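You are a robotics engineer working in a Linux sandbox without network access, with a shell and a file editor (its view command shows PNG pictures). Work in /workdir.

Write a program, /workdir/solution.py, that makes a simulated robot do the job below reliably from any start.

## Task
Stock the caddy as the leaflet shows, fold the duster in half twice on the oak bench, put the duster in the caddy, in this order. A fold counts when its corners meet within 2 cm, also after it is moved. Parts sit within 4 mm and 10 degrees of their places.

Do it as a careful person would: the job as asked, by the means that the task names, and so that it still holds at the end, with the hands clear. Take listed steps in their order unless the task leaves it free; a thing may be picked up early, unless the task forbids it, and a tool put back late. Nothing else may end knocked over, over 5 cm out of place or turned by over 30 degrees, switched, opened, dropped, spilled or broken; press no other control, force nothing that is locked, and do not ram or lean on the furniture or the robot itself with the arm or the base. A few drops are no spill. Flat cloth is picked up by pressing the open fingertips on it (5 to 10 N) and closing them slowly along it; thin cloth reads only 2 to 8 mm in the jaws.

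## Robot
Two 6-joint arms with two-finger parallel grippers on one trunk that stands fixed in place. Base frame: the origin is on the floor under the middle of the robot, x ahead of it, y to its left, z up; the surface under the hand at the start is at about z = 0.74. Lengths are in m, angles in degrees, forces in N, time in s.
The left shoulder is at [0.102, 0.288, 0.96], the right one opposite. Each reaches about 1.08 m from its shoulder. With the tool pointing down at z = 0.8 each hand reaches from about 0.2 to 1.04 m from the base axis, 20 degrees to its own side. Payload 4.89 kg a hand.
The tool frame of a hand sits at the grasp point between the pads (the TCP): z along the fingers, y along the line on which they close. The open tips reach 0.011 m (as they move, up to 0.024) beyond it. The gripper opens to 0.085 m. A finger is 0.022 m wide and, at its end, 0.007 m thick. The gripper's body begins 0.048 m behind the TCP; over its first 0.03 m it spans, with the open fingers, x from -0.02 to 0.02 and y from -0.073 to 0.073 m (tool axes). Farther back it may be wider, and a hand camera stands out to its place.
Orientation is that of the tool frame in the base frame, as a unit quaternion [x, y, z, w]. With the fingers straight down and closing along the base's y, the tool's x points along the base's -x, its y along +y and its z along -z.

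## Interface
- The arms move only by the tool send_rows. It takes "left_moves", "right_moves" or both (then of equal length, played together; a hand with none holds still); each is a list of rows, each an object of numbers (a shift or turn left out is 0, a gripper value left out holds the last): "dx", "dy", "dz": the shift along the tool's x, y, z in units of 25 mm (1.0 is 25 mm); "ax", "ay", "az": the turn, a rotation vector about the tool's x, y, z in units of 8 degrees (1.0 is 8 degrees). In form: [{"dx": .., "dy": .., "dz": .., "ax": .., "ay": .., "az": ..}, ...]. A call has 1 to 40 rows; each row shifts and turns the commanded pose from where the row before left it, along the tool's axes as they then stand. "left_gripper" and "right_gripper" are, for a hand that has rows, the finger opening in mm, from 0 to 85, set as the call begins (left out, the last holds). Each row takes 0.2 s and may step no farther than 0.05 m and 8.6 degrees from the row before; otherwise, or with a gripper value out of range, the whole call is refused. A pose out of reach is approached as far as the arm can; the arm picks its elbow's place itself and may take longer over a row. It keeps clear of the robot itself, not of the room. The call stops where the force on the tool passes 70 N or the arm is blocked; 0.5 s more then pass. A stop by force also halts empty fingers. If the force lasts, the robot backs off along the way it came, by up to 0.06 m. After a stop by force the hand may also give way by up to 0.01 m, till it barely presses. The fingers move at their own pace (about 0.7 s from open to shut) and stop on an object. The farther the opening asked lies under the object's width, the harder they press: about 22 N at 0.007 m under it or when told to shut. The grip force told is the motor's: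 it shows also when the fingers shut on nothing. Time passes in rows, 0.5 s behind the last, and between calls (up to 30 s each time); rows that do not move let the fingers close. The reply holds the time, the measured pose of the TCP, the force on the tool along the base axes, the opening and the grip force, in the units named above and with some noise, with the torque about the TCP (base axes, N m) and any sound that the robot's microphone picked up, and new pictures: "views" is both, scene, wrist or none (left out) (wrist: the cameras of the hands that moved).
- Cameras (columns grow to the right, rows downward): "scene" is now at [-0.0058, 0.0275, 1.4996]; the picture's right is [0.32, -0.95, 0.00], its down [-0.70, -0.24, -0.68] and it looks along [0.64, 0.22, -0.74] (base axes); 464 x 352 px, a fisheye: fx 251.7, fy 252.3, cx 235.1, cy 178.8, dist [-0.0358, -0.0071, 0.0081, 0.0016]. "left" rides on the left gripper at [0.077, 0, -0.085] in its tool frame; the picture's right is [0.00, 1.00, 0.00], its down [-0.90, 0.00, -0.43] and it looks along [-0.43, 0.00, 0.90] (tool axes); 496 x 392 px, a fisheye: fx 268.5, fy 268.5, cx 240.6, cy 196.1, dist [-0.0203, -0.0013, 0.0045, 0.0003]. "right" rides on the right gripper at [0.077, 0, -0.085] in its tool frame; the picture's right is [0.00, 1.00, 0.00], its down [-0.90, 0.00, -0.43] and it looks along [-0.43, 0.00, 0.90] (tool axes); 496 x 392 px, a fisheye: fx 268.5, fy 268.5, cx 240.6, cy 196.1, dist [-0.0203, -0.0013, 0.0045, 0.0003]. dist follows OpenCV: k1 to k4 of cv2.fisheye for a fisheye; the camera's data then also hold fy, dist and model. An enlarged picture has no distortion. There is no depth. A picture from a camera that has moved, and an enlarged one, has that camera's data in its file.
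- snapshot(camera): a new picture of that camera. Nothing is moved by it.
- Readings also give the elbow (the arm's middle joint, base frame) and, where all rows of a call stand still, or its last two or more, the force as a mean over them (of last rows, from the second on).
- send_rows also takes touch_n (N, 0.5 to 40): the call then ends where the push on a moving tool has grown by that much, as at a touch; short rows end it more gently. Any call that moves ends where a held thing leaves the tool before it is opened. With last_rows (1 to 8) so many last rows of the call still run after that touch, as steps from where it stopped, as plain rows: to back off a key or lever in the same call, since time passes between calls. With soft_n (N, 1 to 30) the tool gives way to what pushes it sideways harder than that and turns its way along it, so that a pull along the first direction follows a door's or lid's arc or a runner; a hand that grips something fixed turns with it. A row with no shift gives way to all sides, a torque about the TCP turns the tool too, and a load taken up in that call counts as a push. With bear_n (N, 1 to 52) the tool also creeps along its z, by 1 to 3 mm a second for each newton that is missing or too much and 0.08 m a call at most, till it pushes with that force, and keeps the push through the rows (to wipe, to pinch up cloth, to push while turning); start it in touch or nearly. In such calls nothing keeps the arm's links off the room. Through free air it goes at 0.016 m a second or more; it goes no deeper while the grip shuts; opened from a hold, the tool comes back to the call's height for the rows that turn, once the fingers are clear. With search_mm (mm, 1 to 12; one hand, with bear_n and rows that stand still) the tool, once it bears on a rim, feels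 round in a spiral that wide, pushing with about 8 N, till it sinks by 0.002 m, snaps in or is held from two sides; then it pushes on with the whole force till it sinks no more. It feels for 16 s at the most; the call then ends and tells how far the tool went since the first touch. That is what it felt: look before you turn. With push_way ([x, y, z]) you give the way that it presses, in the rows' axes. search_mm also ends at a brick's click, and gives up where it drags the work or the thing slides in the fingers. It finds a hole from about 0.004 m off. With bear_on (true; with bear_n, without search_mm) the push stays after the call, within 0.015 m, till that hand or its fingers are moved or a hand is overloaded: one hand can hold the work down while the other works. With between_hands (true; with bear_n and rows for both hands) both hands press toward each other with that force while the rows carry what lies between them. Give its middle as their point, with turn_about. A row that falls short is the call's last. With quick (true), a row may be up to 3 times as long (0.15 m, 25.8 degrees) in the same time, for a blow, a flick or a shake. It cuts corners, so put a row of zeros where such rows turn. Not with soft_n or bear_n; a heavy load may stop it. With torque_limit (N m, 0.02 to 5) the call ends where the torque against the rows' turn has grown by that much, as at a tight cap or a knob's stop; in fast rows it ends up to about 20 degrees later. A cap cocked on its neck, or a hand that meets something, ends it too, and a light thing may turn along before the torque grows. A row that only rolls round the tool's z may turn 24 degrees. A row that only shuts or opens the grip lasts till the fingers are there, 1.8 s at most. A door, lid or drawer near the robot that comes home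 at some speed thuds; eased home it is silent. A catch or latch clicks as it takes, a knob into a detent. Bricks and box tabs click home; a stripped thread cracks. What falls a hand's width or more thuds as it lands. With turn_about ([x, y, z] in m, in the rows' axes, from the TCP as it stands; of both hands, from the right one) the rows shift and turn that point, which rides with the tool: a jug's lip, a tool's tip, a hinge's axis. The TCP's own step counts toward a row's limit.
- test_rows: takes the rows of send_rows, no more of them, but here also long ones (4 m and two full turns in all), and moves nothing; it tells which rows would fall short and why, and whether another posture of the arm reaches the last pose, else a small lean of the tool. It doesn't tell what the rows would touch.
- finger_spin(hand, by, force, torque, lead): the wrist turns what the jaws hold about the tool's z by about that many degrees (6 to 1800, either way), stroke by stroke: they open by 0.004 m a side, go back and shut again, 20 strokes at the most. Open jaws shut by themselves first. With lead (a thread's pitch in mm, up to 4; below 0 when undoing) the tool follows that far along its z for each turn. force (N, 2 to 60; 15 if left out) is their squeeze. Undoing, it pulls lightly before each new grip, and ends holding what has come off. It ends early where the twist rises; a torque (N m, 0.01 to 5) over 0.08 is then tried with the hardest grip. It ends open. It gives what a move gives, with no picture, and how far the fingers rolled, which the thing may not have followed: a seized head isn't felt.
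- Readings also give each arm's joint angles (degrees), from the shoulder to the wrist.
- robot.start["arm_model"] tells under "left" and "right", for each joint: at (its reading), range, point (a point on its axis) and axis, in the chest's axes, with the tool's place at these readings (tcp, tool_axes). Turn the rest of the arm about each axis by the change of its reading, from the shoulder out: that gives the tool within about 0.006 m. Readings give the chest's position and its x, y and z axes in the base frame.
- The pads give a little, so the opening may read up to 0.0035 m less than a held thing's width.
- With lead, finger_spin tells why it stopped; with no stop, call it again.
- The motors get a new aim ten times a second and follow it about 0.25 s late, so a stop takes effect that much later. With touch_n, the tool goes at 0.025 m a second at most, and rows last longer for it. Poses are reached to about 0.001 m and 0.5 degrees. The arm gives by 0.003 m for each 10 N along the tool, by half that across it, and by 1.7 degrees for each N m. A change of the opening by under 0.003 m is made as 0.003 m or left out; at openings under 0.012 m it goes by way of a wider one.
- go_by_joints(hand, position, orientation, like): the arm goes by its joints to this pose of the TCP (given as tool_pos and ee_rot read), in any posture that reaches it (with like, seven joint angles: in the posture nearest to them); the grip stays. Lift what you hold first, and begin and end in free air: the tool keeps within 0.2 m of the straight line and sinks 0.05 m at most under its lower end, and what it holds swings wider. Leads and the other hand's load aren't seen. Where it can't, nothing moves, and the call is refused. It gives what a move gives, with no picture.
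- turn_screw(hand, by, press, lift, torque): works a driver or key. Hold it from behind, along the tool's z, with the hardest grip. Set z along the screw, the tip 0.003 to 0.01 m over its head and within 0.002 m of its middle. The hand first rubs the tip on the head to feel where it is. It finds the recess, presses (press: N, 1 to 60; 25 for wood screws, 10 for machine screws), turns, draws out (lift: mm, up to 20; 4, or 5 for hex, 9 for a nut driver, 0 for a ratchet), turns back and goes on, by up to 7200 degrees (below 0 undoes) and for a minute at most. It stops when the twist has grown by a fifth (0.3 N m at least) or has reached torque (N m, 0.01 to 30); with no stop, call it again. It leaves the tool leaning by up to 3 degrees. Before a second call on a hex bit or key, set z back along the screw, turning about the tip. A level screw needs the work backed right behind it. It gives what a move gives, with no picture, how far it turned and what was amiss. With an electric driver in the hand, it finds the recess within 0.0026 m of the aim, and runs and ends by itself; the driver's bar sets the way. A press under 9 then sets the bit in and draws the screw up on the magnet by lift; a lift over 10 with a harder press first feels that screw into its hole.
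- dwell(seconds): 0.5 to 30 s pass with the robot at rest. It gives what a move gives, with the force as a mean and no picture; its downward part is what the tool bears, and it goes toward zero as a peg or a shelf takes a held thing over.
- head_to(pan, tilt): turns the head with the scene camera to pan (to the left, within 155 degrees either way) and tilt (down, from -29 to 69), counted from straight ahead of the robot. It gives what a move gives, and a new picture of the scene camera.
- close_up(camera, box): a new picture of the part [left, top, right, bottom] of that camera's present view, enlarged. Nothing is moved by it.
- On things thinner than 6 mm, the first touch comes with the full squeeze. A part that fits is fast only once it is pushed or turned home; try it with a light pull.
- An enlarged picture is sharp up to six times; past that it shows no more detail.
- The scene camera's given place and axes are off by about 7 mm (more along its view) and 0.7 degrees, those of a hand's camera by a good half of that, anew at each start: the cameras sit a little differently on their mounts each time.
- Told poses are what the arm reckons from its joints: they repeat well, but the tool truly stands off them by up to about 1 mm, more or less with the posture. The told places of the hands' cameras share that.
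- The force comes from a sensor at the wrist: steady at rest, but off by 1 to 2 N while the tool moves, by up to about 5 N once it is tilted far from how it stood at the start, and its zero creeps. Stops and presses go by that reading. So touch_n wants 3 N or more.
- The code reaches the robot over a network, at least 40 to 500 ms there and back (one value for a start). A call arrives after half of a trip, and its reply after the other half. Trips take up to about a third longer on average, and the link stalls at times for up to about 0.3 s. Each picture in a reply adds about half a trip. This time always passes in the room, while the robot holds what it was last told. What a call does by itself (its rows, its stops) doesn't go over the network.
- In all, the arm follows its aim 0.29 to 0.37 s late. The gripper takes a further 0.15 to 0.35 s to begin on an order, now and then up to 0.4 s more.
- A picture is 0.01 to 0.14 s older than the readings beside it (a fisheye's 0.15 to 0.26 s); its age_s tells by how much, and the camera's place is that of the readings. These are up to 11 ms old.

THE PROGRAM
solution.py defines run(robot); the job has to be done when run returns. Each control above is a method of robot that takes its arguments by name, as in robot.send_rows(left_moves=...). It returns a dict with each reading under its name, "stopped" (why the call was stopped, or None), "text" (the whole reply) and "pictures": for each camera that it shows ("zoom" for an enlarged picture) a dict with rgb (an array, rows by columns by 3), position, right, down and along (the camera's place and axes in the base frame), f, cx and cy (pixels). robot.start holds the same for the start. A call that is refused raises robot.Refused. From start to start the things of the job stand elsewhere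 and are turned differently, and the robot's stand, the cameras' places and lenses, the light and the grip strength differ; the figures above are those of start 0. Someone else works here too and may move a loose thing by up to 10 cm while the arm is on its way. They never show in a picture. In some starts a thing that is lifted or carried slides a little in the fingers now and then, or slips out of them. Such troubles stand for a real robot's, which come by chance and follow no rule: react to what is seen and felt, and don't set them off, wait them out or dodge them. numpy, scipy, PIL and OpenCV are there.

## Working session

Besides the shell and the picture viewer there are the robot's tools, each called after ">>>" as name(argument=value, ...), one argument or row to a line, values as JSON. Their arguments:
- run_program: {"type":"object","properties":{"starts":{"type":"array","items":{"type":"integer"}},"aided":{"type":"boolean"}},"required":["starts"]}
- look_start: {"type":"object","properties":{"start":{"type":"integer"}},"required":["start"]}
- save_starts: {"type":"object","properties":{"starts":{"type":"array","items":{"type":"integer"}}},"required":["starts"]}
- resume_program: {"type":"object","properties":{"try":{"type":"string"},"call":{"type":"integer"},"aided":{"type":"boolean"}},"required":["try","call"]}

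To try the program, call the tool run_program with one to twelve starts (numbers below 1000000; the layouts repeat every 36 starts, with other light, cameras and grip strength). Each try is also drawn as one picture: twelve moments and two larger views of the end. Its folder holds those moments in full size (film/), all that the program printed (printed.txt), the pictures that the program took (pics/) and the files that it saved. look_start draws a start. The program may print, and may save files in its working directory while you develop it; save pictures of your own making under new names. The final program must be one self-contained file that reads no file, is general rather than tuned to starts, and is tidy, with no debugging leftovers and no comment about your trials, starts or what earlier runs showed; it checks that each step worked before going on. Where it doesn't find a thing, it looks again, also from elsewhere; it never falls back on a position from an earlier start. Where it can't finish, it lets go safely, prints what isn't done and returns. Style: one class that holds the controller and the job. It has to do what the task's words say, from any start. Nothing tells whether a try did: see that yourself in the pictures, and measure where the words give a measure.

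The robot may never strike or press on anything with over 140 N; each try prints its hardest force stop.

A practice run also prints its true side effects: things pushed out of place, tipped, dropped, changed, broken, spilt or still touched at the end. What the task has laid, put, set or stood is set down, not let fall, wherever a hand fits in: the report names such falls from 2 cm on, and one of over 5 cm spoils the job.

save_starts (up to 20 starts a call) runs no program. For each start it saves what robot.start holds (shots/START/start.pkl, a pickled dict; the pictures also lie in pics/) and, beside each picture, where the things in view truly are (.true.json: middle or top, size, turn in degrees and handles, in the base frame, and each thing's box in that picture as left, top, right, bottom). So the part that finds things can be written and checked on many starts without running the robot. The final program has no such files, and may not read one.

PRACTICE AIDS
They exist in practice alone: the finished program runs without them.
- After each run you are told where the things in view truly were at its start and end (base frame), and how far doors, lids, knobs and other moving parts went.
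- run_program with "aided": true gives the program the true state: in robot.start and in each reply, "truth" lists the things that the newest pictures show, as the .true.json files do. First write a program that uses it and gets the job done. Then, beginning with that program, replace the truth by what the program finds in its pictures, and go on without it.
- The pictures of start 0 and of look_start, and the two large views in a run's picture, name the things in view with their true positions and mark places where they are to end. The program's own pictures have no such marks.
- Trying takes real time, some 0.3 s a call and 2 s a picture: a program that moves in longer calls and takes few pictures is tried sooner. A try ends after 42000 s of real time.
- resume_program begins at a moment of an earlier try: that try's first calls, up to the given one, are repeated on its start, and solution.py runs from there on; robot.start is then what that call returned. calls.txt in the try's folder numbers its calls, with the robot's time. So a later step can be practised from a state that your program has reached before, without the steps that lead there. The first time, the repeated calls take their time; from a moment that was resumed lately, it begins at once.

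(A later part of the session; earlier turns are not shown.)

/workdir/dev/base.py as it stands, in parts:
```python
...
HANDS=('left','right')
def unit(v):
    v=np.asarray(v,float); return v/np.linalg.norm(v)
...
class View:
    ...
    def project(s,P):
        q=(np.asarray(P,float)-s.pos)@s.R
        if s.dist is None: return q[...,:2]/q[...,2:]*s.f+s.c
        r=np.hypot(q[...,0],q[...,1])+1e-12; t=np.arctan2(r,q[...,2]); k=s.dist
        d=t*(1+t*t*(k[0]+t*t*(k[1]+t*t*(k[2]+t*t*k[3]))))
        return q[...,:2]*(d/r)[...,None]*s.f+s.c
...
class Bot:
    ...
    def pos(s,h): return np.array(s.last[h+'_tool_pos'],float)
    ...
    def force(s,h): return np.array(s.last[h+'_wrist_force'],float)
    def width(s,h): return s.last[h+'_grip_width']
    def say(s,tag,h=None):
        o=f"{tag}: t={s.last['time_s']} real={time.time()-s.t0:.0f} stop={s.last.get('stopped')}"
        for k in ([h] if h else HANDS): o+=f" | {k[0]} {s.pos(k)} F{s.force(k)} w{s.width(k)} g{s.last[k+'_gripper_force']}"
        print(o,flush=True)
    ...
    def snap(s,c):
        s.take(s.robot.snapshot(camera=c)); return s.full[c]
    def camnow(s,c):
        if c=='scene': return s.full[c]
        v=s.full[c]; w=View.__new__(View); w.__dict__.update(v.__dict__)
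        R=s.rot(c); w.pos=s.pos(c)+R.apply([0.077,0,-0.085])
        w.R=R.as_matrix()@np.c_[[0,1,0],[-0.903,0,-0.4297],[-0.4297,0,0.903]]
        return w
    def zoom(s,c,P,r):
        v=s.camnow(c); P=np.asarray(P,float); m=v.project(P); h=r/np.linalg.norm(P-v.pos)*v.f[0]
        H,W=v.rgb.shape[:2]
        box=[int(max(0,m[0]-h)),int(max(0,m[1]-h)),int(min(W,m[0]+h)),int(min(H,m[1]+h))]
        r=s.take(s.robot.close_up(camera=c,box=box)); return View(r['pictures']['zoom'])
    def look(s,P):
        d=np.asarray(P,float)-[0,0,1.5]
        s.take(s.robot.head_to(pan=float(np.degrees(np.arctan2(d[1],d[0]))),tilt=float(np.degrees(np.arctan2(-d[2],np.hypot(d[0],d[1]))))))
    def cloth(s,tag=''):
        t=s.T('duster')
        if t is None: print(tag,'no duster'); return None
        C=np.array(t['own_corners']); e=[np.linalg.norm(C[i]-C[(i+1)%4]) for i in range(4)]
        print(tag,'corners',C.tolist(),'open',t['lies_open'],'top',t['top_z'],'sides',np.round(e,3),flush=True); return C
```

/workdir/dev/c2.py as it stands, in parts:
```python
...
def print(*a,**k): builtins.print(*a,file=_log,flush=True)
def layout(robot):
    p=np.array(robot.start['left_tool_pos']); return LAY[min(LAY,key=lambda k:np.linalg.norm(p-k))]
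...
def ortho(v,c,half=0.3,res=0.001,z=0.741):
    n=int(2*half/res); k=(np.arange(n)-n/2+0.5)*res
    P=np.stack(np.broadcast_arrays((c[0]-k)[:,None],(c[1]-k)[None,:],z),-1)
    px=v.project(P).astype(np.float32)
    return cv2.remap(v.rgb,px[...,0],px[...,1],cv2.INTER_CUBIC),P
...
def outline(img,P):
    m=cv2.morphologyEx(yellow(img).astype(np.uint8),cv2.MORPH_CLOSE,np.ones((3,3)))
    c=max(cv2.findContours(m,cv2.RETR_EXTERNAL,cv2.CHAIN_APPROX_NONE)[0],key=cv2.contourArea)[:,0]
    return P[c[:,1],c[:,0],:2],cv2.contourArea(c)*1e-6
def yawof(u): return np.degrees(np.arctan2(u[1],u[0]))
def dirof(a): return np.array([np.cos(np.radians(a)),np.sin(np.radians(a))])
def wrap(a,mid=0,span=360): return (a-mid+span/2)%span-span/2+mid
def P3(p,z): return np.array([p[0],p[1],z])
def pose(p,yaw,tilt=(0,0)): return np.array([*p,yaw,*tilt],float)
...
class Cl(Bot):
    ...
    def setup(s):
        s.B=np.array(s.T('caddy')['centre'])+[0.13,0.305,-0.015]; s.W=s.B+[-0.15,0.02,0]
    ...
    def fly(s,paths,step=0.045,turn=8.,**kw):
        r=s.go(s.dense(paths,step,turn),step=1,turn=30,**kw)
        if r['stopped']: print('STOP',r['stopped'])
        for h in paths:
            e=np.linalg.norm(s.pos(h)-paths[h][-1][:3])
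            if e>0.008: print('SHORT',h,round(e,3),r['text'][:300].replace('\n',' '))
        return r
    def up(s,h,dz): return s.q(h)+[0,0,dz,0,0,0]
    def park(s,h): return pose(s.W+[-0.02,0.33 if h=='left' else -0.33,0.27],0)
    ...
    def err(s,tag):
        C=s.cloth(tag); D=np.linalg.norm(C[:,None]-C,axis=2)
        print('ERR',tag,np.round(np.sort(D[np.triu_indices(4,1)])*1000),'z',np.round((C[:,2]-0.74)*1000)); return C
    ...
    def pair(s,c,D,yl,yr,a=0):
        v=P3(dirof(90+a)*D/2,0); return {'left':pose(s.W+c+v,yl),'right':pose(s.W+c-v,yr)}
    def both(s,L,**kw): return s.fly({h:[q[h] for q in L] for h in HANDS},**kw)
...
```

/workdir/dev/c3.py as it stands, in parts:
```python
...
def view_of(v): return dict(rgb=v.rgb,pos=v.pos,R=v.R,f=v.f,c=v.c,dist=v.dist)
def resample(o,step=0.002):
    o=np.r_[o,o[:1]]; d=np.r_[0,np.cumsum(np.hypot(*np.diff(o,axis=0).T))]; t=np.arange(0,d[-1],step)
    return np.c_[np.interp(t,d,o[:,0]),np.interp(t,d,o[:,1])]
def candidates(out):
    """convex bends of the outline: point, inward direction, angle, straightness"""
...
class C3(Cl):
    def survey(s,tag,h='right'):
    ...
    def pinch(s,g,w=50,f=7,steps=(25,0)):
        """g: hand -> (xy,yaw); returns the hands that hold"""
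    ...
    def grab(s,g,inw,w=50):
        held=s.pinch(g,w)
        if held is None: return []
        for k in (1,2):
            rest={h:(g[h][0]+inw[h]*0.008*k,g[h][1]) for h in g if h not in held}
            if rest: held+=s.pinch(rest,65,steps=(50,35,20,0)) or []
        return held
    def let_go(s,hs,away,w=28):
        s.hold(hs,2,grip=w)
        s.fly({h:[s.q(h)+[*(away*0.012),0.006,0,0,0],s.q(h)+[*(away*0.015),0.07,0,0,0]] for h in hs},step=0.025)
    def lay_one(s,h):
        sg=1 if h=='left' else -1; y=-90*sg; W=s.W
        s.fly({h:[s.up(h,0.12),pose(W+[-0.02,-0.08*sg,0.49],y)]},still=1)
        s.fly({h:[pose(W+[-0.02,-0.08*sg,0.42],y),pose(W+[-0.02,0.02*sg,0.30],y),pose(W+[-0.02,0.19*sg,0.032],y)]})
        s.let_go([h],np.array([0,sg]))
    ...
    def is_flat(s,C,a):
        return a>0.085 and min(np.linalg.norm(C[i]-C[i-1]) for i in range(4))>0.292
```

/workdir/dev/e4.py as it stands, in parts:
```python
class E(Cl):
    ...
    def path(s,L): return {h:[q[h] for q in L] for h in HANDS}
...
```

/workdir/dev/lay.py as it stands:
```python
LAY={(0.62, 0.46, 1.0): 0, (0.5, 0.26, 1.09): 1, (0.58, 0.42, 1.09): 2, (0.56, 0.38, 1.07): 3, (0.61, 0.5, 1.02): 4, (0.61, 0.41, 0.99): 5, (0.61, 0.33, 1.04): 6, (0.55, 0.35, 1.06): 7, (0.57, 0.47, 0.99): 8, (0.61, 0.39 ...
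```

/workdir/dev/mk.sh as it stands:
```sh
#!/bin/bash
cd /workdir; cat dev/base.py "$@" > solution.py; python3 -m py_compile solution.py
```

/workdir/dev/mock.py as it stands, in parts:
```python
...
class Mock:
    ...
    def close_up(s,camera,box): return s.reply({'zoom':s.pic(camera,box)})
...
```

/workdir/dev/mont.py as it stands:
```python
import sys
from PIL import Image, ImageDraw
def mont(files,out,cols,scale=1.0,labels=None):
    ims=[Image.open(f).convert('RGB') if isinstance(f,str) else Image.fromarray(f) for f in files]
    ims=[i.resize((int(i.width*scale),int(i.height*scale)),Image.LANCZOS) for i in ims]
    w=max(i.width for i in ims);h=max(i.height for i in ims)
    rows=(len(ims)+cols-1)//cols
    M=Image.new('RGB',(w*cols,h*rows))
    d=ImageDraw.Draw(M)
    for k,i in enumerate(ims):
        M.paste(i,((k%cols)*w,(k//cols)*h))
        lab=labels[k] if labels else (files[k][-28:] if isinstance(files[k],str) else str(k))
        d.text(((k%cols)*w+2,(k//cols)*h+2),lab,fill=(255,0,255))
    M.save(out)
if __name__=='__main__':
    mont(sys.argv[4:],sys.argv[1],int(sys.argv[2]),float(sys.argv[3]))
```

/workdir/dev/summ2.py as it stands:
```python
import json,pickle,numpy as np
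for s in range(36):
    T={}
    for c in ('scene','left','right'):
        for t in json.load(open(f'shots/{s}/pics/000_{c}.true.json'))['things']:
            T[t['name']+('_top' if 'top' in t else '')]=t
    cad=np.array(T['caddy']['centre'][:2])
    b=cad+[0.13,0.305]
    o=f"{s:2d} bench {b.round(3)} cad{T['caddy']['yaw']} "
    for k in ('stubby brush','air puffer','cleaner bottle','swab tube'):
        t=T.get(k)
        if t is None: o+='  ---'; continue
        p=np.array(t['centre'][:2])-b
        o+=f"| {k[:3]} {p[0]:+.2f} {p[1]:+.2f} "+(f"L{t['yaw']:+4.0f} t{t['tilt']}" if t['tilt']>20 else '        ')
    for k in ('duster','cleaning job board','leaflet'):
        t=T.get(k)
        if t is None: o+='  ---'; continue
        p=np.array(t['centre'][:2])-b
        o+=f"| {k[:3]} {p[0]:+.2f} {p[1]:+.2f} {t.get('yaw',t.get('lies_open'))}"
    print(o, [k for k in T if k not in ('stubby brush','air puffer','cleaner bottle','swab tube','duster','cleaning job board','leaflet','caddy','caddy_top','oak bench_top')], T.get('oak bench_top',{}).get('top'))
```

```bash
cd /workdir; cat > dev/e14.py <<'E'
def run(robot):
    s=C3(robot); s.W=W=np.array([0.528,0.0,0.74]); s.full={}
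    s.snap('scene'); s.snap('right'); C=s.cloth('begin'); well=np.array([0.521,-0.325,0.746]); y=180; e=-0.066
    s.fly({'right':[pose(well+[0,0.16,0.19],y),pose(well+[0,0.09,0.15],y),pose(well+[0,0.02,0.11],y)]},step=0.02); s.zoom('scene',s.pos('right')-[0,-0.05,0.05],0.15); s.err('mid')
    s.fly({'right':[pose(well+[0,e,0.06],y),pose(well+[0,e,0.036],y)]},step=0.02); s.err('in'); s.zoom('scene',well,0.15)
    s.let_go(['right'],np.array([0,-0.3]),26)
    s.W=P3(well,0.74); s.survey('well'); C=s.err('well'); s.zoom('right',C.mean(0),0.05); s.zoom('scene',well,0.15)
E
bash dev/mk.sh dev/lay.py dev/c2.py dev/c3.py dev/e14.py
```

```text
(no output)
```

>>> resume_program(
  try="019_start22",
  call=148,
  aided=true,
)

```text
start 22: the program ran to its end; ended at 347 s after 13 calls; force stops 0; side effects: none; picture: runs/020_start22/film.png
truly, at the start (base frame, m): stubby brush middle [0.493, 0.339, 0.786], turned 45.0 degrees; air puffer middle [0.668, 0.241, 0.795], turned -75.0 degrees; cleaner bottle middle [0.543, 0.32, 0.785], turned -101.0 degrees; swab tube middle [0.654, 0.387, 0.783], turned -114.0 degrees; duster middle [0.606, -0.007, 0.757], its own corners [[0.545, -0.045, 0.741], [0.492, 0.009, 0.744], [0.672, -0.014, 0.741], [0.618, -0.083, 0.746]], 25% lying open; oak bench top [0.678, -0.02, 0.74], turned -90.0 degrees; caddy top [0.521, -0.325, 0.746], turned -90.0 degrees; cleaning job board middle [0.548, 0.315, 0.744], turned -90.0 degrees; caddy middle [0.548, -0.325, 0.755], turned -90.0 degrees; leaflet middle [0.863, 0.05, 0.873], turned -95.0 degrees
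truly, at the end (base frame, m): stubby brush middle [0.493, 0.339, 0.786], turned 45.0 degrees; air puffer middle [0.668, 0.241, 0.795], turned -75.0 degrees; cleaner bottle middle [0.543, 0.32, 0.785], turned -101.0 degrees; swab tube middle [0.654, 0.387, 0.783], turned -114.0 degrees; duster middle [0.517, -0.256, 0.755], its own corners [[0.441, -0.197, 0.746], [0.45, -0.201, 0.742], [0.444, -0.2, 0.744], [0.446, -0.211, 0.741]], 24% lying open; oak bench top [0.678, -0.02, 0.74], turned -90.0 degrees; caddy top [0.521, -0.325, 0.746], turned -90.0 degrees; caddy middle [0.548, -0.325, 0.755], turned -90.0 degrees; leaflet middle [0.863, 0.05, 0.873], turned -95.0 degrees; cleaning job board middle [0.548, 0.315, 0.744], turned -90.0 degrees
```

```bash
cd /workdir; cat runs/020_start22/log.txt | cut -c1-200; ls runs/020_start22/pics | tail -12; python3 dev/mont.py /tmp/m.png 2 0.6 $(ls runs/020_start22/pics/*zoom.png | tail -5)
```

```text
begin corners [[0.419, -0.034, 0.777], [0.43, -0.038, 0.767], [0.425, -0.041, 0.768], [0.428, -0.046, 0.767]] open 0.07 top 0.928 sides [0.015 0.006 0.006 0.018]
SHORT right 0.058 time_s: 330.4 left_tool_pos: [0.508, 0.3301, 1.0097] left_ee_rot: [-0.002, 1.0, -0.002, 0.0] left_wrist_force: [-0.1, 0.1, -1.7] left_torque: [-0.02, 0.02, 0.0] left_grip_width: 0.0 
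mid corners [[0.441, -0.196, 0.742], [0.453, -0.208, 0.741], [0.445, -0.208, 0.741], [0.447, -0.212, 0.741]] open 0.13 top 0.876 sides [0.017 0.008 0.004 0.017]
ERR mid [ 4.  7.  8. 13. 17. 17.] z [2. 1. 1. 1.]
SHORT right 0.164 time_s: 331.9 left_tool_pos: [0.508, 0.3302, 1.0097] left_ee_rot: [-0.002, 1.0, -0.002, 0.0] left_wrist_force: [-0.3, 0.3, -1.4] left_torque: [-0.04, -0.01, 0.0] left_grip_width: 0.0
in corners [[0.441, -0.196, 0.743], [0.453, -0.208, 0.741], [0.445, -0.208, 0.741], [0.447, -0.212, 0.741]] open 0.13 top 0.871 sides [0.017 0.008 0.004 0.017]
ERR in [ 4.  7.  8. 13. 17. 17.] z [3. 1. 1. 1.]
well corners [[0.441, -0.197, 0.746], [0.45, -0.201, 0.742], [0.444, -0.2, 0.744], [0.446, -0.211, 0.741]] open 0.24 top 0.775 sides [0.011 0.006 0.012 0.016]
  area 0.0227 t 345.1 real 36
well corners [[0.441, -0.197, 0.746], [0.45, -0.201, 0.742], [0.444, -0.2, 0.744], [0.446, -0.211, 0.741]] open 0.24 top 0.775 sides [0.011 0.006 0.012 0.016]
ERR well [ 5.  6. 11. 11. 12. 16.] z [6. 2. 4. 1.]
189_right.json
189_right.png
191_zoom.json
191_zoom.png
193_zoom.json
193_zoom.png
199_zoom.json
199_zoom.png
200_zoom.json
200_zoom.png
201_zoom.json
201_zoom.png
```

View /tmp/m.png

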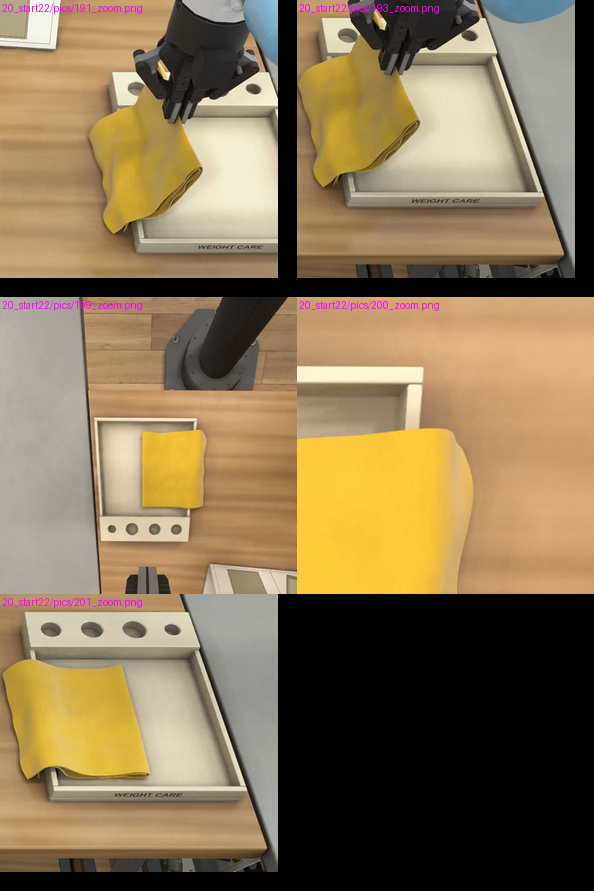

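```bash
cd /workdir; cat dev/e7.py dev/mock.py; python3 dev/summ2.py 2>/dev/null | head -40 | cut -c1-200
```

```text
def run(robot):
    s=C3(robot); s.setup(); W=s.W; n=layout(robot); s.look(W+[0,0,0.05])
    print(robot.test_rows(left_moves=[{'dy':-30.0}])['text'])
    C=s.smooth(n)
    if C is None: return
    o=np.argsort(-C[:,1]); ml,mr=C[o[:2],:2].mean(0),C[o[2:],:2].mean(0); v=unit(ml-mr); e=yawof(-v)
    held=s.grab({'left':(ml-v*0.016,e),'right':(mr+v*0.016,e+180)},{'left':-v*0,'right':v*0})
    if len(held)<2: return
    D=np.linalg.norm(ml-mr)-0.034; lean=(0,30)[n%2]
    s.both([{h:s.up(h,0.17) for h in HANDS},s.pair([-0.1,0,0.19],D,-90,90)],step=0.025,still=2); s.err('hang1'); s.zoom('scene',W+[-0.1,0,0.1],0.22)
    end=s.pair([0.07,0,0.030 if lean==0 else 0.027],D,-90,90)
    for h in end: end[h][4]=lean
    s.both([s.pair([-0.09,0,0.16],D,-90,90),s.pair([-0.06,0,0.135],D,-90,90),end],step=0.02)
    s.let_go(list(HANDS),np.array([1,0]),20)
    out,a,C=s.survey('fold1'); C=s.err('fold1')
    o=np.argsort(-C[:,1]); cl=C[o[:2],:2].mean(0); cr=C[o[2:],:2].mean(0)
    v=unit(cl-cr); a=yawof(v)-90; m=(cl+cr)/2+dirof(a)*0.075
    w=(50,70)[n//2%2]
    if not s.pinch({'right':(m,a)},w,f=9,steps=(55,40,25,0) if w>60 else (25,0)): return
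    s.fly({'right':[s.up('right',0.17),pose(W+[-0.03,0.08,0.19],0)]},step=0.025,still=2); s.zoom('scene',s.pos('right')-[0,0,0.1],0.15); s.err('hang2')
    s.fly({'right':[pose(W+[-0.03,0.07,0.16],0),pose(W+[-0.03,0.04,0.135],0),pose(W+[-0.03,-0.09,0.031],0,(0,-lean))]},step=0.02)
    s.let_go(['right'],np.array([0,-1]),24)
    out,a,C=s.survey('fold2'); C=s.err('fold2')
    # transfer: pinch at the middle of the second crease
    y=out[np.abs(out[:,0]-out[:,0].mean())<0.02,1].min(); p=np.array([(out[:,0].min()+out[:,0].max())/2,y+0.02])
    if not s.pinch({'right':(p,0)},55,f=9): return
    well=np.array(s.T('caddy',True)['top'])
    s.fly({'right':[s.up('right',0.04)+[0,0.01,0,0,0,0],s.up('right',0.2)+[0,0.08,0,0,0,0],pose(well+[0,0.07,0.21],0)]},step=0.025,still=2); s.zoom('scene',s.pos('right')-[0,0,0.1],0.15); s.err('hang3')
    s.fly({'right':[pose(well+[0,0.07,0.175],0),pose(well+[0,0.04,0.14],0),pose(well+[0,-0.06,0.035],0)]},step=0.02)
    s.let_go(['right'],np.array([0,-0.3]),26)
    s.W=P3(well,0.74); s.survey('well'); s.err('well'); s.say('end')
"""Kinematic stand-in, only to catch coding errors before a real try."""
import sys,os,pickle,json,copy,numpy as np,cv2,importlib.util
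from scipy.spatial.transform import Rotation as Rot
class Refused(Exception): pass
class Mock:
    Refused=Refused
    def __init__(s,n):
        s.start=pickle.load(open(f'/workdir/shots/{n}/start.pkl','rb'))
        s.truth=json.load(open(f'/workdir/shots/{n}/pics/000_scene.true.json'))['things']; s.start['truth']=s.truth
        s.st={k:v for k,v in s.start.items() if k!='pictures'}
        s.p={h:np.array(s.start[h+'_tool_pos']) for h in('left','right')}; s.R={h:Rot.from_quat(s.start[h+'_ee_rot']) for h in s.p}
        cad=[t for t in s.truth if t['name']=='caddy' and 'centre' in t][0]; s.W=np.array(cad['centre'])+[-0.02,0.325,-0.014]
        s.C=s.W+np.array([[1,1,0],[1,-1,0],[-1,-1,0],[-1,1,0]])*0.153
        [t for t in s.truth if t['name']=='duster'][0]['own_corners']=s.C.tolist(); s.calls=0
    def pic(s,c,box=None):
        p=dict(s.start['pictures'][c])
        if c!='scene':
            p['position']=s.p[c]+s.R[c].apply([0.077,0,-0.085]); p['right'],p['down'],p['along']=s.R[c].apply([[0,1,0],[-0.903,0,-0.4297],[-0.4297,0,0.903]])
        if box is not None:
            assert box[2]>box[0] and box[3]>box[1],box
            k=496/max(box[2]-box[0],box[3]-box[1]); p.pop('dist',None); p.pop('fy',None); p['f']*=k*0.9; p['cx']=(p['cx']-box[0])*k; p['cy']=(p['cy']-box[1])*k
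            img=np.zeros((int((box[3]-box[1])*k),int((box[2]-box[0])*k),3),np.uint8)+np.uint8([190,150,110])
            q=(s.C-p['position'])@np.c_[p['right'],p['down'],p['along']]
            cv2.fillPoly(img,[np.int32(q[:,:2]/q[:,2:]*p['f']+[p['cx'],p['cy']])],(210,175,50)); p['rgb']=img
        return p
    def reply(s,pics=None):
        s.calls+=1
        for h in s.p: s.st[h+'_tool_pos']=s.p[h].tolist(); s.st[h+'_ee_rot']=s.R[h].as_quat().tolist()
        r=copy.deepcopy(s.st); r.update(stopped=None,text='mock',pictures=pics or {}); return r
    def send_rows(s,**a):
        n={len(a[h+'_moves']) for h in s.p if h+'_moves' in a}; assert len(n)==1 and 1<=min(n)<=40,n
        k=3 if a.get('quick') else 1
        for h in s.p:
            for r in a.get(h+'_moves',[]):
                d=np.array([r.get(x,0) for x in('dx','dy','dz')])*0.025; w=np.array([r.get(x,0) for x in('ax','ay','az')])*8
                assert np.linalg.norm(d)<=0.05*k and (np.linalg.norm(w)<=8.6*k or (np.hypot(w[0],w[1])<1e-3 and abs(w[2])<24)),(d,w)
                s.p[h]=s.p[h]+s.R[h].apply(d); s.R[h]=s.R[h]*Rot.from_rotvec(w,degrees=True)
            if h+'_gripper' in a: assert 0<=a[h+'_gripper']<=85; s.st[h+'_grip_width']=max(0.0024,a[h+'_gripper']/1000)
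        s.st['time_s']+=min(n)*0.2+0.8; v=a.get('views')
        return s.reply({c:s.pic(c) for c in (['scene'] if v in('scene','both') else [])+([h for h in s.p if h+'_moves' in a] if v in('wrist','both') else [])})
    def test_rows(s,**a): return s.reply()
    def dwell(s,**a): return s.reply()
    def head_to(s,**a): return s.reply({'scene':s.pic('scene')})
    def snapshot(s,camera): return s.reply({camera:s.pic(camera)})
    def close_up(s,camera,box): return s.reply({'zoom':s.pic(camera,box)})
if __name__=='__main__':
    os.makedirs('/tmp/mock',exist_ok=True); os.chdir('/tmp/mock')
    for n in map(int,sys.argv[1:] or [0]):
        sp=importlib.util.spec_from_file_location('sol','/workdir/solution.py'); m=importlib.util.module_from_spec(sp); sp.loader.exec_module(m)
        r=Mock(n); m.run(r); print('ok',n,'calls',r.calls,'sim',round(r.st['time_s']))
 0 bench [0.678 0.08 ] cad-90.0 | stu -0.18 +0.26         | air -0.04 +0.35         | cle -0.10 +0.38         | swa -0.24 +0.39         | dus -0.04 +0.06 0.21| cle -0.13 +0.33 -90.0| lea +0.17 -0.02 -
 1 bench [ 0.728 -0.02 ] cad-90.0 | stu -0.05 +0.38         | air -0.24 +0.32         | cle -0.25 +0.41         | swa -0.12 +0.37         | dus -0.04 +0.02 0.21| cle -0.14 +0.33 -91.0| lea +0.15 +0.06
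 2 bench [0.728 0.03 ] cad-90.0 | stu -0.20 +0.26         | air -0.08 +0.32         | cle -0.07 +0.22 L  +0 t90| swa -0.24 +0.31         | dus -0.04 +0.02 0.24| cle -0.13 +0.34 -90.0| lea +0.17 +0.06 
 3 bench [0.728 0.08 ] cad-90.0 | stu +0.03 +0.34 L -92 t90| air -0.10 +0.34         | cle -0.22 +0.21 L  -2 t90| swa -0.17 +0.40         | dus -0.11 +0.01 0.26| cle -0.13 +0.33 -90.0| lea +0.16 +0.07
 4 bench [0.778 0.13 ] cad-90.0 | stu -0.14 +0.32         | air -0.27 +0.35         | cle -0.11 +0.26         | swa -0.18 +0.33         | dus -0.06 -0.00 0.22| cle -0.16 +0.30 -103.0  --- [] [0.778, 0
 5 bench [0.678 0.03 ] cad-90.0 | stu -0.10 +0.28         | air -0.25 +0.33         | cle -0.22 +0.40         | swa -0.01 +0.36         | dus -0.06 +0.01 0.22| cle -0.13 +0.34 -90.0| lea +0.17 +0.01 -
 6 bench [ 0.728 -0.02 ] cad-90.0 | stu -0.15 +0.38         | air +0.05 +0.36 L -98 t80| cle -0.14 +0.30         | swa -0.08 +0.26         | dus -0.07 +0.01 0.19| cle -0.13 +0.34 -90.0  --- [] None
 7 bench [0.778 0.03 ] cad-90.0 | stu -0.20 +0.31         | air -0.01 +0.29         | cle -0.11 +0.31         | swa -0.24 +0.38         | dus -0.08 +0.06 0.22| cle -0.13 +0.34 -90.0  --- [] [0.778, 0.
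 8 bench [0.678 0.13 ] cad-90.0 | stu -0.15 +0.41         | air -0.11 +0.21 L  +5 t80| cle -0.00 +0.22 L  +4 t90| swa -0.19 +0.34         | dus -0.06 +0.02 0.19| cle -0.13 +0.34 -90.0| lea +0.12 +0.05
 9 bench [ 0.678 -0.02 ] cad-90.0 | stu -0.02 +0.22 L+180 t90| air -0.02 +0.33         | cle -0.12 +0.22 L  +2 t90| swa -0.25 +0.28         | dus -0.09 +0.05 0.21| cle -0.13 +0.34 -90.0| lea +0.17 +0.
10 bench [ 0.728 -0.02 ] cad-90.0 | stu -0.09 +0.35         | air -0.23 +0.39         | cle -0.01 +0.22 L-176 t90| swa -0.14 +0.34         | dus -0.02 +0.06 0.2| cle -0.13 +0.34 -90.0| lea +0.18 -0.02
11 bench [ 0.728 -0.02 ] cad-90.0 | stu -0.02 +0.26         | air -0.07 +0.35         | cle -0.15 +0.39         | swa -0.10 +0.28         | dus -0.09 -0.01 0.22| cle -0.14 +0.33 -90.0| lea +0.14 -0.01
12 bench [ 0.728 -0.02 ] cad-90.0 | stu -0.16 +0.33         | air -0.24 +0.31         | cle -0.03 +0.41         | swa +0.02 +0.34 L +89 t89| dus -0.05 +0.02 0.21| cle -0.14 +0.34 -90.0  --- [] None
13 bench [ 0.678 -0.07 ] cad-90.0 | stu -0.14 +0.31         | air -0.18 +0.19 L -23 t80| cle -0.25 +0.38         | swa -0.29 +0.32 L -93 t89| dus -0.11 +0.03 0.19| cle -0.13 +0.34 -90.0| lea +0.16 +0.
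14 bench [0.778 0.08 ] cad-90.0 | stu -0.25 +0.32         | air -0.14 +0.31         | cle +0.04 +0.31 L +90 t90| swa -0.22 +0.27         | dus -0.08 +0.03 0.2| cle -0.13 +0.33 -90.0  --- [] [0.778, 0.
15 bench [ 0.728 -0.02 ] cad-90.0 | stu -0.01 +0.33         | air -0.01 +0.40         | cle -0.28 +0.29 L -90 t90| swa -0.07 +0.35         | dus -0.11 -0.01 0.2| cle -0.12 +0.33 -90.0| lea +0.16 +0.03
16 bench [ 0.728 -0.02 ] cad-90.0 | stu -0.07 +0.39         | air +0.07 +0.37 L -57 t80| cle -0.10 +0.22 L-180 t90| swa -0.14 +0.33         | dus -0.10 +0.05 0.2| cle -0.13 +0.34 -90.0| lea +0.17 -0.0
17 bench [0.678 0.03 ] cad-90.0 | stu -0.05 +0.22 L-180 t90| air -0.15 +0.38         | cle -0.20 +0.31         | swa -0.02 +0.36         | dus -0.04 +0.04 0.21| cle -0.13 +0.34 -90.0| lea +0.15 +0.02 
18 bench [ 0.728 -0.02 ] cad-90.0 | stu +0.04 +0.33 L +85 t90| air -0.19 +0.27         | cle -0.12 +0.28         | swa -0.25 +0.34         | dus -0.10 +0.06 0.2| cle -0.13 +0.31 -96.0| lea +0.15 -0.00
19 bench [0.678 0.13 ] cad-90.0 | stu -0.23 +0.29         | air -0.05 +0.32         | cle -0.16 +0.34         | swa -0.11 +0.34         | dus -0.03 +0.02 0.21| cle -0.14 +0.30 -96.0| lea +0.17 +0.10 -
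20 bench [ 0.728 -0.02 ] cad-90.0 | stu -0.09 +0.34         | air -0.15 +0.38         | cle -0.07 +0.40         | swa -0.24 +0.28         | dus -0.05 +0.05 0.2| cle -0.15 +0.33 -86.0| lea +0.14 +0.08 
21 bench [0.678 0.08 ] cad-90.0 | stu -0.02 +0.28         | air -0.10 +0.29         | cle -0.26 +0.31         | swa -0.16 +0.27         | dus -0.07 -0.00 0.25| cle -0.14 +0.31 -100.0| lea +0.16 +0.06 
22 bench [ 0.678 -0.02 ] cad-90.0 | stu -0.19 +0.36         | air -0.01 +0.26         | cle -0.14 +0.34         | swa -0.02 +0.41         | dus -0.07 +0.01 0.25| cle -0.13 +0.34 -90.0| lea +0.18 +0.07
23 bench [0.678 0.03 ] cad-90.0 | stu -0.00 +0.36         | air -0.11 +0.40         | cle -0.02 +0.41         | swa -0.19 +0.26         | dus -0.04 +0.07 0.2| cle -0.11 +0.33 -88.0| lea +0.17 -0.01 -8
24 bench [0.678 0.08 ] cad-90.0 | stu -0.18 +0.27         | air -0.06 +0.40         | cle -0.22 +0.37         | swa -0.26 +0.23 L+174 t89| dus -0.14 +0.01 0.21| cle -0.13 +0.33 -90.0| lea +0.16 +0.03 
25 bench [0.678 0.03 ] cad-90.0 | stu -0.25 +0.40         | air -0.05 +0.40         | cle +0.03 +0.34 L +90 t90| swa -0.15 +0.30         | dus -0.08 +0.02 0.19| cle -0.13 +0.34 -90.0| lea +0.15 +0.02 
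26 bench [0.678 0.03 ] cad-90.0 | stu -0.24 +0.38         | air -0.06 +0.27         | cle -0.13 +0.33         | swa -0.22 +0.23 L-180 t89| dus -0.01 +0.06 0.21| cle -0.13 +0.34 -90.0| lea +0.18 +0.08 
27 bench [0.778 0.03 ] cad-90.0 | stu -0.27 +0.26 L -81 t90| air -0.12 +0.40         | cle -0.23 +0.39         | swa -0.13 +0.35         | dus -0.08 +0.03 0.21| cle -0.10 +0.33 -90.0  --- [] [0.778, 0
28 bench [0.778 0.08 ] cad-90.0 | stu -0.03 +0.28         | air -0.07 +0.34         | cle -0.10 +0.27         | swa -0.16 +0.23 L  -1 t89| dus -0.02 +0.03 0.17| cle -0.14 +0.33 -90.0  --- [] None
29 bench [ 0.728 -0.02 ] cad-90.0 | stu -0.15 +0.40         | air +0.05 +0.26 L -90 t80| cle -0.13 +0.29         | swa -0.18 +0.27         | dus -0.02 +0.03 0.2| cle -0.13 +0.34 -90.0| lea +0.14 -0.00
30 bench [0.678 0.08 ] cad-90.0 | stu -0.25 +0.30         | air -0.05 +0.40         | cle -0.12 +0.29         | swa -0.23 +0.41         | dus -0.09 -0.01 0.2| cle -0.13 +0.33 -90.0| lea +0.17 +0.07 -9
31 bench [0.678 0.03 ] cad-90.0 | stu -0.01 +0.35         | air -0.01 +0.28         | cle -0.12 +0.30         | swa -0.18 +0.40         | dus -0.06 +0.06 0.21| cle -0.13 +0.34 -90.0| lea +0.14 -0.02 -
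32 bench [0.728 0.13 ] cad-90.0 | stu +0.03 +0.25 L-108 t90| air -0.25 +0.38         | cle -0.22 +0.29         | swa -0.15 +0.38         | dus -0.08 +0.04 0.2| cle -0.13 +0.34 -90.0  --- [] [0.728, 0.
33 bench [0.678 0.03 ] cad-90.0 | stu -0.09 +0.37         | air -0.24 +0.29         | cle -0.06 +0.26         | swa -0.17 +0.36         | dus -0.03 +0.07 0.2| cle -0.13 +0.32 -87.0| lea +0.13 -0.00 -9
34 bench [ 0.778 -0.07 ] cad-90.0 | stu -0.11 +0.39         | air -0.31 +0.40 L -81 t80| cle -0.03 +0.37         | swa -0.16 +0.37         | dus -0.10 +0.01 0.2| cle -0.13 +0.34 -90.0| lea +0.19 -0.01
35 bench [0.678 0.03 ] cad-90.0 | stu -0.10 +0.35         | air -0.16 +0.19 L-175 t80| cle -0.13 +0.30         | swa -0.26 +0.38         | dus -0.09 +0.01 0.2| cle -0.14 +0.34 -90.0| lea +0.16 +0.12 -
```

```bash
cd /workdir; cat > dev/c4.py <<'E'
def quad(out):
    """corners near-left, near-right, far-right, far-left of a roughly rectangular outline, and how far it strays from them"""
    o=resample(out); c,wh,a=cv2.minAreaRect((o*1000).astype(np.float32)); a=wrap(a,0,90); f,l=dirof(a),dirof(a+90); lines=[]
    for n in (-f,-l,f,l):
        t=np.array([-n[1],n[0]]); u=o@t; v=o@n; lo,hi=u.min(),u.max()
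        k=(u>lo+0.12*(hi-lo))&(u<hi-0.12*(hi-lo))&(v>(v.max()+v.min())/2)
        m,b=np.polyfit(u[k],v[k],1); lines.append((n-m*t,b))
    Q=np.array([np.linalg.solve([lines[i-1][0],lines[i][0]],[lines[i-1][1],lines[i][1]]) for i in range(4)])
    d=np.max([(o@n-b)/np.hypot(*n) for n,b in lines],0)
    gap=np.array([np.hypot(*(o-q).T).min() for q in Q])
    return Q,np.hypot(*(np.roll(Q,-1,0)-Q).T),(d.min(),d.max()),gap
class C4(C3):
    def survey(s,tag,c=None,r=(0.2,0.28),z=0.741):
        c=s.W if c is None else c; h='left' if c[1]>0.02 else 'right'; o='left' if h=='right' else 'right'
        if np.linalg.norm(s.pos(o)-s.park(o)[:3])>0.02:
            s.fly({k:[s.up(k,max(0,0.88-s.pos(k)[2])),s.park(k) if k==o or s.pos(k)[2]<0.88 else s.q(k)] for k in HANDS},grip=0)
        s.fly({h:[s.up(h,max(0,0.88-s.pos(h)[2])),pose(c+[0.085,0,0.385 if r[0]>0.15 else 0.25],0,(8.5,0))]},grip=0,still=1)
        v=s.camnow(h); px=v.project(c+np.array([[i*r[0],j*r[1],0] for i in(-1,0,1) for j in(-1,0,1)]))
        box=[int(max(0,px[:,0].min())),int(max(0,px[:,1].min())),int(min(496,px[:,0].max())),int(min(392,px[:,1].max()))]
        v=View(s.take(s.robot.close_up(camera=h,box=box))['pictures']['zoom'])
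        img,P=ortho(v,c,z=z); C=s.cloth(tag); out,a=outline(img,P); print('  area',round(a,4),'t',s.last['time_s'],'real',int(time.time()-s.t0),'call',s.calls())
        s.k+=1; pickle.dump(dict(view=view_of(v),C=C,W=c,tag=tag),open(f'v{s.k:02d}_{tag}.pkl','wb'))
        s.img=img.copy(); s.tag=tag; s.c=c
        for p in (C if C is not None else []): s.mark(p,(255,0,0),5)
        return out,a,C
    def calls(s): return s.n
    n=0
    def take(s,r): s.n+=1; return C3.take(s,r)
    def mark(s,p,col,r):
        cv2.circle(s.img,(int(300-(p[1]-s.c[1])*1000),int(300-(p[0]-s.c[0])*1000)),r,col,1)
        Image.fromarray(s.img[90:510,20:580]).save(f'o{s.k:02d}_{s.tag}.png')
    def clear(s,used):
        for o in HANDS:
            if o not in used and np.linalg.norm(s.pos(o)-s.park(o)[:3])>0.02: s.fly({o:[s.up(o,max(0,0.88-s.pos(o)[2])),s.park(o)]})
        if len(used)==2:
            for o in HANDS:
                if s.pos(o)[2]>1.05: s.fly({o:[pose(s.W+[-0.02,0.16 if o=='left' else -0.16,0.27],0)]})
    def lay_two(s):
        W=s.W; ql,qr=s.q('left'),s.q('right'); m=(ql+qr)[:3]/2-W; a=wrap(yawof(ql-qr)-90); d=np.linalg.norm((ql-qr)[:2]); x=-0.135; H=0.37; path=[]
        for t,z in ((0,0.12),(1/3,0.2),(2/3,H-0.06),(1,H)):
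            path.append(s.pair(P3(m*(1-t)+t*np.array([x,0,0]),z),d,ql[3]*(1-t)-90*t,qr[3]*(1-t)+90*t,a*(1-t)))
        r=s.both(path,still=1)
        D=d
        if d<0.32 and not r['stopped']:
            r=s.both([s.pair([x,0,H],0.33,-90,90)],step=0.003,touch_n=3.5)
            D=np.linalg.norm(s.pos('left')-s.pos('right')); print('STRETCH',round(d,3),round(D,3),s.force('left'),s.force('right'),s.width('left'),s.width('right'))
            D-=0.008 if r['stopped'] else 0
        s.both([s.pair([x,0,H],D,-90,90)],step=0.01,still=2)
        v=s.zoom('scene',W+[x,0,H-0.17],0.25); C=s.cloth('hang'); pickle.dump(dict(view=view_of(v),C=C,W=W,D=D),open(f'h{s.k:02d}.pkl','wb'))
        s.both([s.pair([-0.2,0,H],D,-90,90),s.pair([-0.2,0,0.14],D,-90,90)],step=0.035)
        s.both([s.pair([x,0,z],D,-90,90) for x,z in ((-0.15,0.08),(-0.08,0.05),(0,0.04),(0.125,0.032))],step=0.025)
        print('laid',s.width('left'),s.width('right'))
        s.let_go(list(HANDS),np.array([1,0])); return True
    def smooth(s):
        for it in range(9):
            out,a,C=s.survey(f'it{it}')
            if a>0.07: print('QUAD',*[np.round(x,3).tolist() for x in quad(out)[1:]])
            if s.is_flat(C,a): print('FLAT after',it); return out
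            cs=candidates(out)
            for c in cs:
                c['true']=min(np.hypot(*(C[:,:2]-c['p']).T))<0.025
                c['score']+=3*c['true']; s.mark(c['p'],(0,0,255),2)
            best=None
            if a>0.036:
                for i,p in enumerate(cs):
                    for q in cs:
                        v=p['p']-q['p']; d=np.hypot(*v)
                        if v[1]<0.07 or d<0.18 or d>0.37: continue
                        sc=p['score']+q['score']-max(0,0.27-d)/0.03-max(0,d-0.325)/0.012-(p['p'][0]+q['p'][0]-2*s.W[0])*3
                        if best is None or sc>best[0]: best=(sc,p,q)
            if best:
                _,p,q=best; e=yawof(q['p']-p['p']); print('PAIR',it,round(best[0],2),[(bool(c['true']),int(c['ang'])) for c in (p,q)],round(np.hypot(*(p['p']-q['p'])),3),int(e))
                g={'left':(p['p']+p['u']*0.027,e),'right':(q['p']+q['u']*0.027,e+180)}; inw={'left':p['u'],'right':q['u']}
            else:
                p=max(cs,key=lambda c:c['score']); h='left' if p['p'][1]>s.W[1]-0.02 else 'right'; print('ONE',it,h,p['true'],int(p['ang']))
                g={h:(p['p']+p['u']*0.027,wrap(yawof(p['u']),-40 if h=='left' else 40,180))}; inw={h:p['u']}
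            for h in g: s.mark(g[h][0],(255,255,255),8)
            s.clear(list(g)); held=s.grab(g,inw)
            if len(held)==2: s.lay_two()
            elif held: s.clear(held); s.lay_one(held[0])
    def fold1(s,out):
        W=s.W; Q=quad(out)[0]; ml,mr=Q[0]+unit(Q[3]-Q[0])*0.156,Q[1]+unit(Q[2]-Q[1])*0.156; v=unit(ml-mr); e=yawof(-v)
        s.clear(HANDS); held=s.grab({'left':(ml-v*0.018,e),'right':(mr+v*0.018,e+180)},{'left':-v*0,'right':v*0})
        if len(held)<2: s.let_go(list(HANDS),np.zeros(2)); return None
        D=np.linalg.norm(ml-mr)-0.038
        s.both([{h:s.up(h,0.18) for h in HANDS},s.pair([-0.1,0,0.21],D,-90,90)],step=0.025,still=2); s.zoom('scene',W+[-0.1,0,0.1],0.22); s.err('hang1')
        s.both([s.pair([x,0,z],D,-90,90) for x,z in ((-0.195,0.19),(-0.195,0.09),(-0.15,0.05),(-0.1,0.04),(0.06,0.03))],step=0.025)
        s.let_go(list(HANDS),np.array([1,0]),20)
        out,a,C=s.survey('fold1',z=0.743); s.err('fold1'); print('QUAD',*[np.round(x,3).tolist() for x in quad(out)[1:]]); return out
    def fold2(s,out,off=0.0):
        W=s.W; Q=quad(out)[0]; a=yawof(Q[0]+Q[3]-Q[1]-Q[2])-90; m=Q.mean(0)-dirof(a)*off
        s.clear(['right'])
        if not s.pinch({'right':(m,a)},50,f=9): return None
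        s.fly({'right':[s.up('right',0.17),pose(W+[-0.03,0.1,0.19],0)]},step=0.025,still=2); s.zoom('scene',s.pos('right')-[0,0,0.1],0.15); s.err('hang2')
        s.fly({'right':[pose(W+[-0.03,0.09,0.16],0),pose(W+[-0.03,0.02,0.125],0),pose(W+[-0.03,-0.11,0.031],0)]},step=0.02)
        s.let_go(['right'],np.array([0,-1]),24)
        out,a,C=s.survey('fold2',W+[-0.03,-0.04,0],(0.14,0.16),0.746); s.err('fold2'); print('QUAD',*[np.round(x,3).tolist() for x in quad(out)[1:]]); return out
    def stow(s,out):
        h='right'; Q=quad(out)[0]; p=(Q[1]+Q[2])/2; a=yawof(Q[2]-Q[1]); u=dirof(a+90); c=p+u*(0.029-0.021); well=s.B+[-0.157,-0.305,0.006]
        s.clear([h]); s.fly({h:[pose(P3(c,0.86),a),pose(P3(c,0.782),a)]},grip=42)
        s.fly({h:[pose(P3(c,0.766),a)]},step=0.004,bear_n=3,still=1)
        for x in (32,22,12,0): s.fly({h:[s.q(h)+[*(u*0.005),0,0,0,0]]},step=0.0026,bear_n=3,grip=x,still=0 if x else 2)
        s.say('shut',h); s.zoom('scene',P3(p,0.76)-[0.03,0,0],0.08)
        s.fly({h:[s.up(h,0.05)+[*(u*0.01),0,0,0,0],s.up(h,0.17)+[*(u*0.05),0,0,0,0]]},step=0.02,still=2); s.zoom('scene',s.pos(h)-[0,0,0.07],0.15); s.err('hang3'); s.say('hang3',h)
        s.fly({h:[pose(well+[0,y,z],0) for y,z in ((0.16,0.19),(0.09,0.15),(0.02,0.11),(-0.066,0.06),(-0.066,0.036))]},step=0.02); s.err('in')
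        s.let_go([h],np.array([0,-0.3]),26)
        out,a,C=s.survey('well',P3(well,0.74),(0.14,0.16),0.752); s.err('well'); s.zoom('scene',well,0.15)
E
cat > dev/e15.py <<'E'
def run(robot):
    s=C4(robot); s.setup(); W=s.W; n=layout(robot); s.look(W+[0,-0.05,0.05])
    out=s.smooth()
    if out is None: return
    out=s.fold1(out)
    if out is None: return
    out=s.fold2(out,0.0 if n%2 else 0.02)
    if out is None: return
    s.stow(out)
E
bash dev/mk.sh dev/lay.py dev/c2.py dev/c3.py dev/c4.py dev/e15.py; python3 dev/mock.py 0 1; grep -n -A3 "def pinch" dev/c3.py | head -3; tail -5 /tmp/mock/log.txt | cut -c1-200
```

```text
ok 0 calls 48 sim 87
ok 1 calls 45 sim 76
38:    def pinch(s,g,w=50,f=7,steps=(25,0)):
39-        """g: hand -> (xy,yaw); returns the hands that hold"""
40-        dz=np.interp(w,[0,45,65,85],[0,0.001,0.005,0.013]); Q=lambda h,z: pose(P3(g[h][0],z),g[h][1])
ERR in [306. 306. 306. 306. 433. 433.] z [1. 1. 1. 1.]
well corners [[0.731, 0.153, 0.741], [0.731, -0.153, 0.741], [0.42499999999999993, -0.153, 0.741], [0.42499999999999993, 0.153, 0.741]] open 0.21 top 0.808 sides [0.306 0.306 0.306 0.306]
  area 0.0001 t 76.40000000000002 real 0 call 45
well corners [[0.731, 0.153, 0.741], [0.731, -0.153, 0.741], [0.42499999999999993, -0.153, 0.741], [0.42499999999999993, 0.153, 0.741]] open 0.21 top 0.808 sides [0.306 0.306 0.306 0.306]
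ERR well [306. 306. 306. 306. 433. 433.] z [1. 1. 1. 1.]
```

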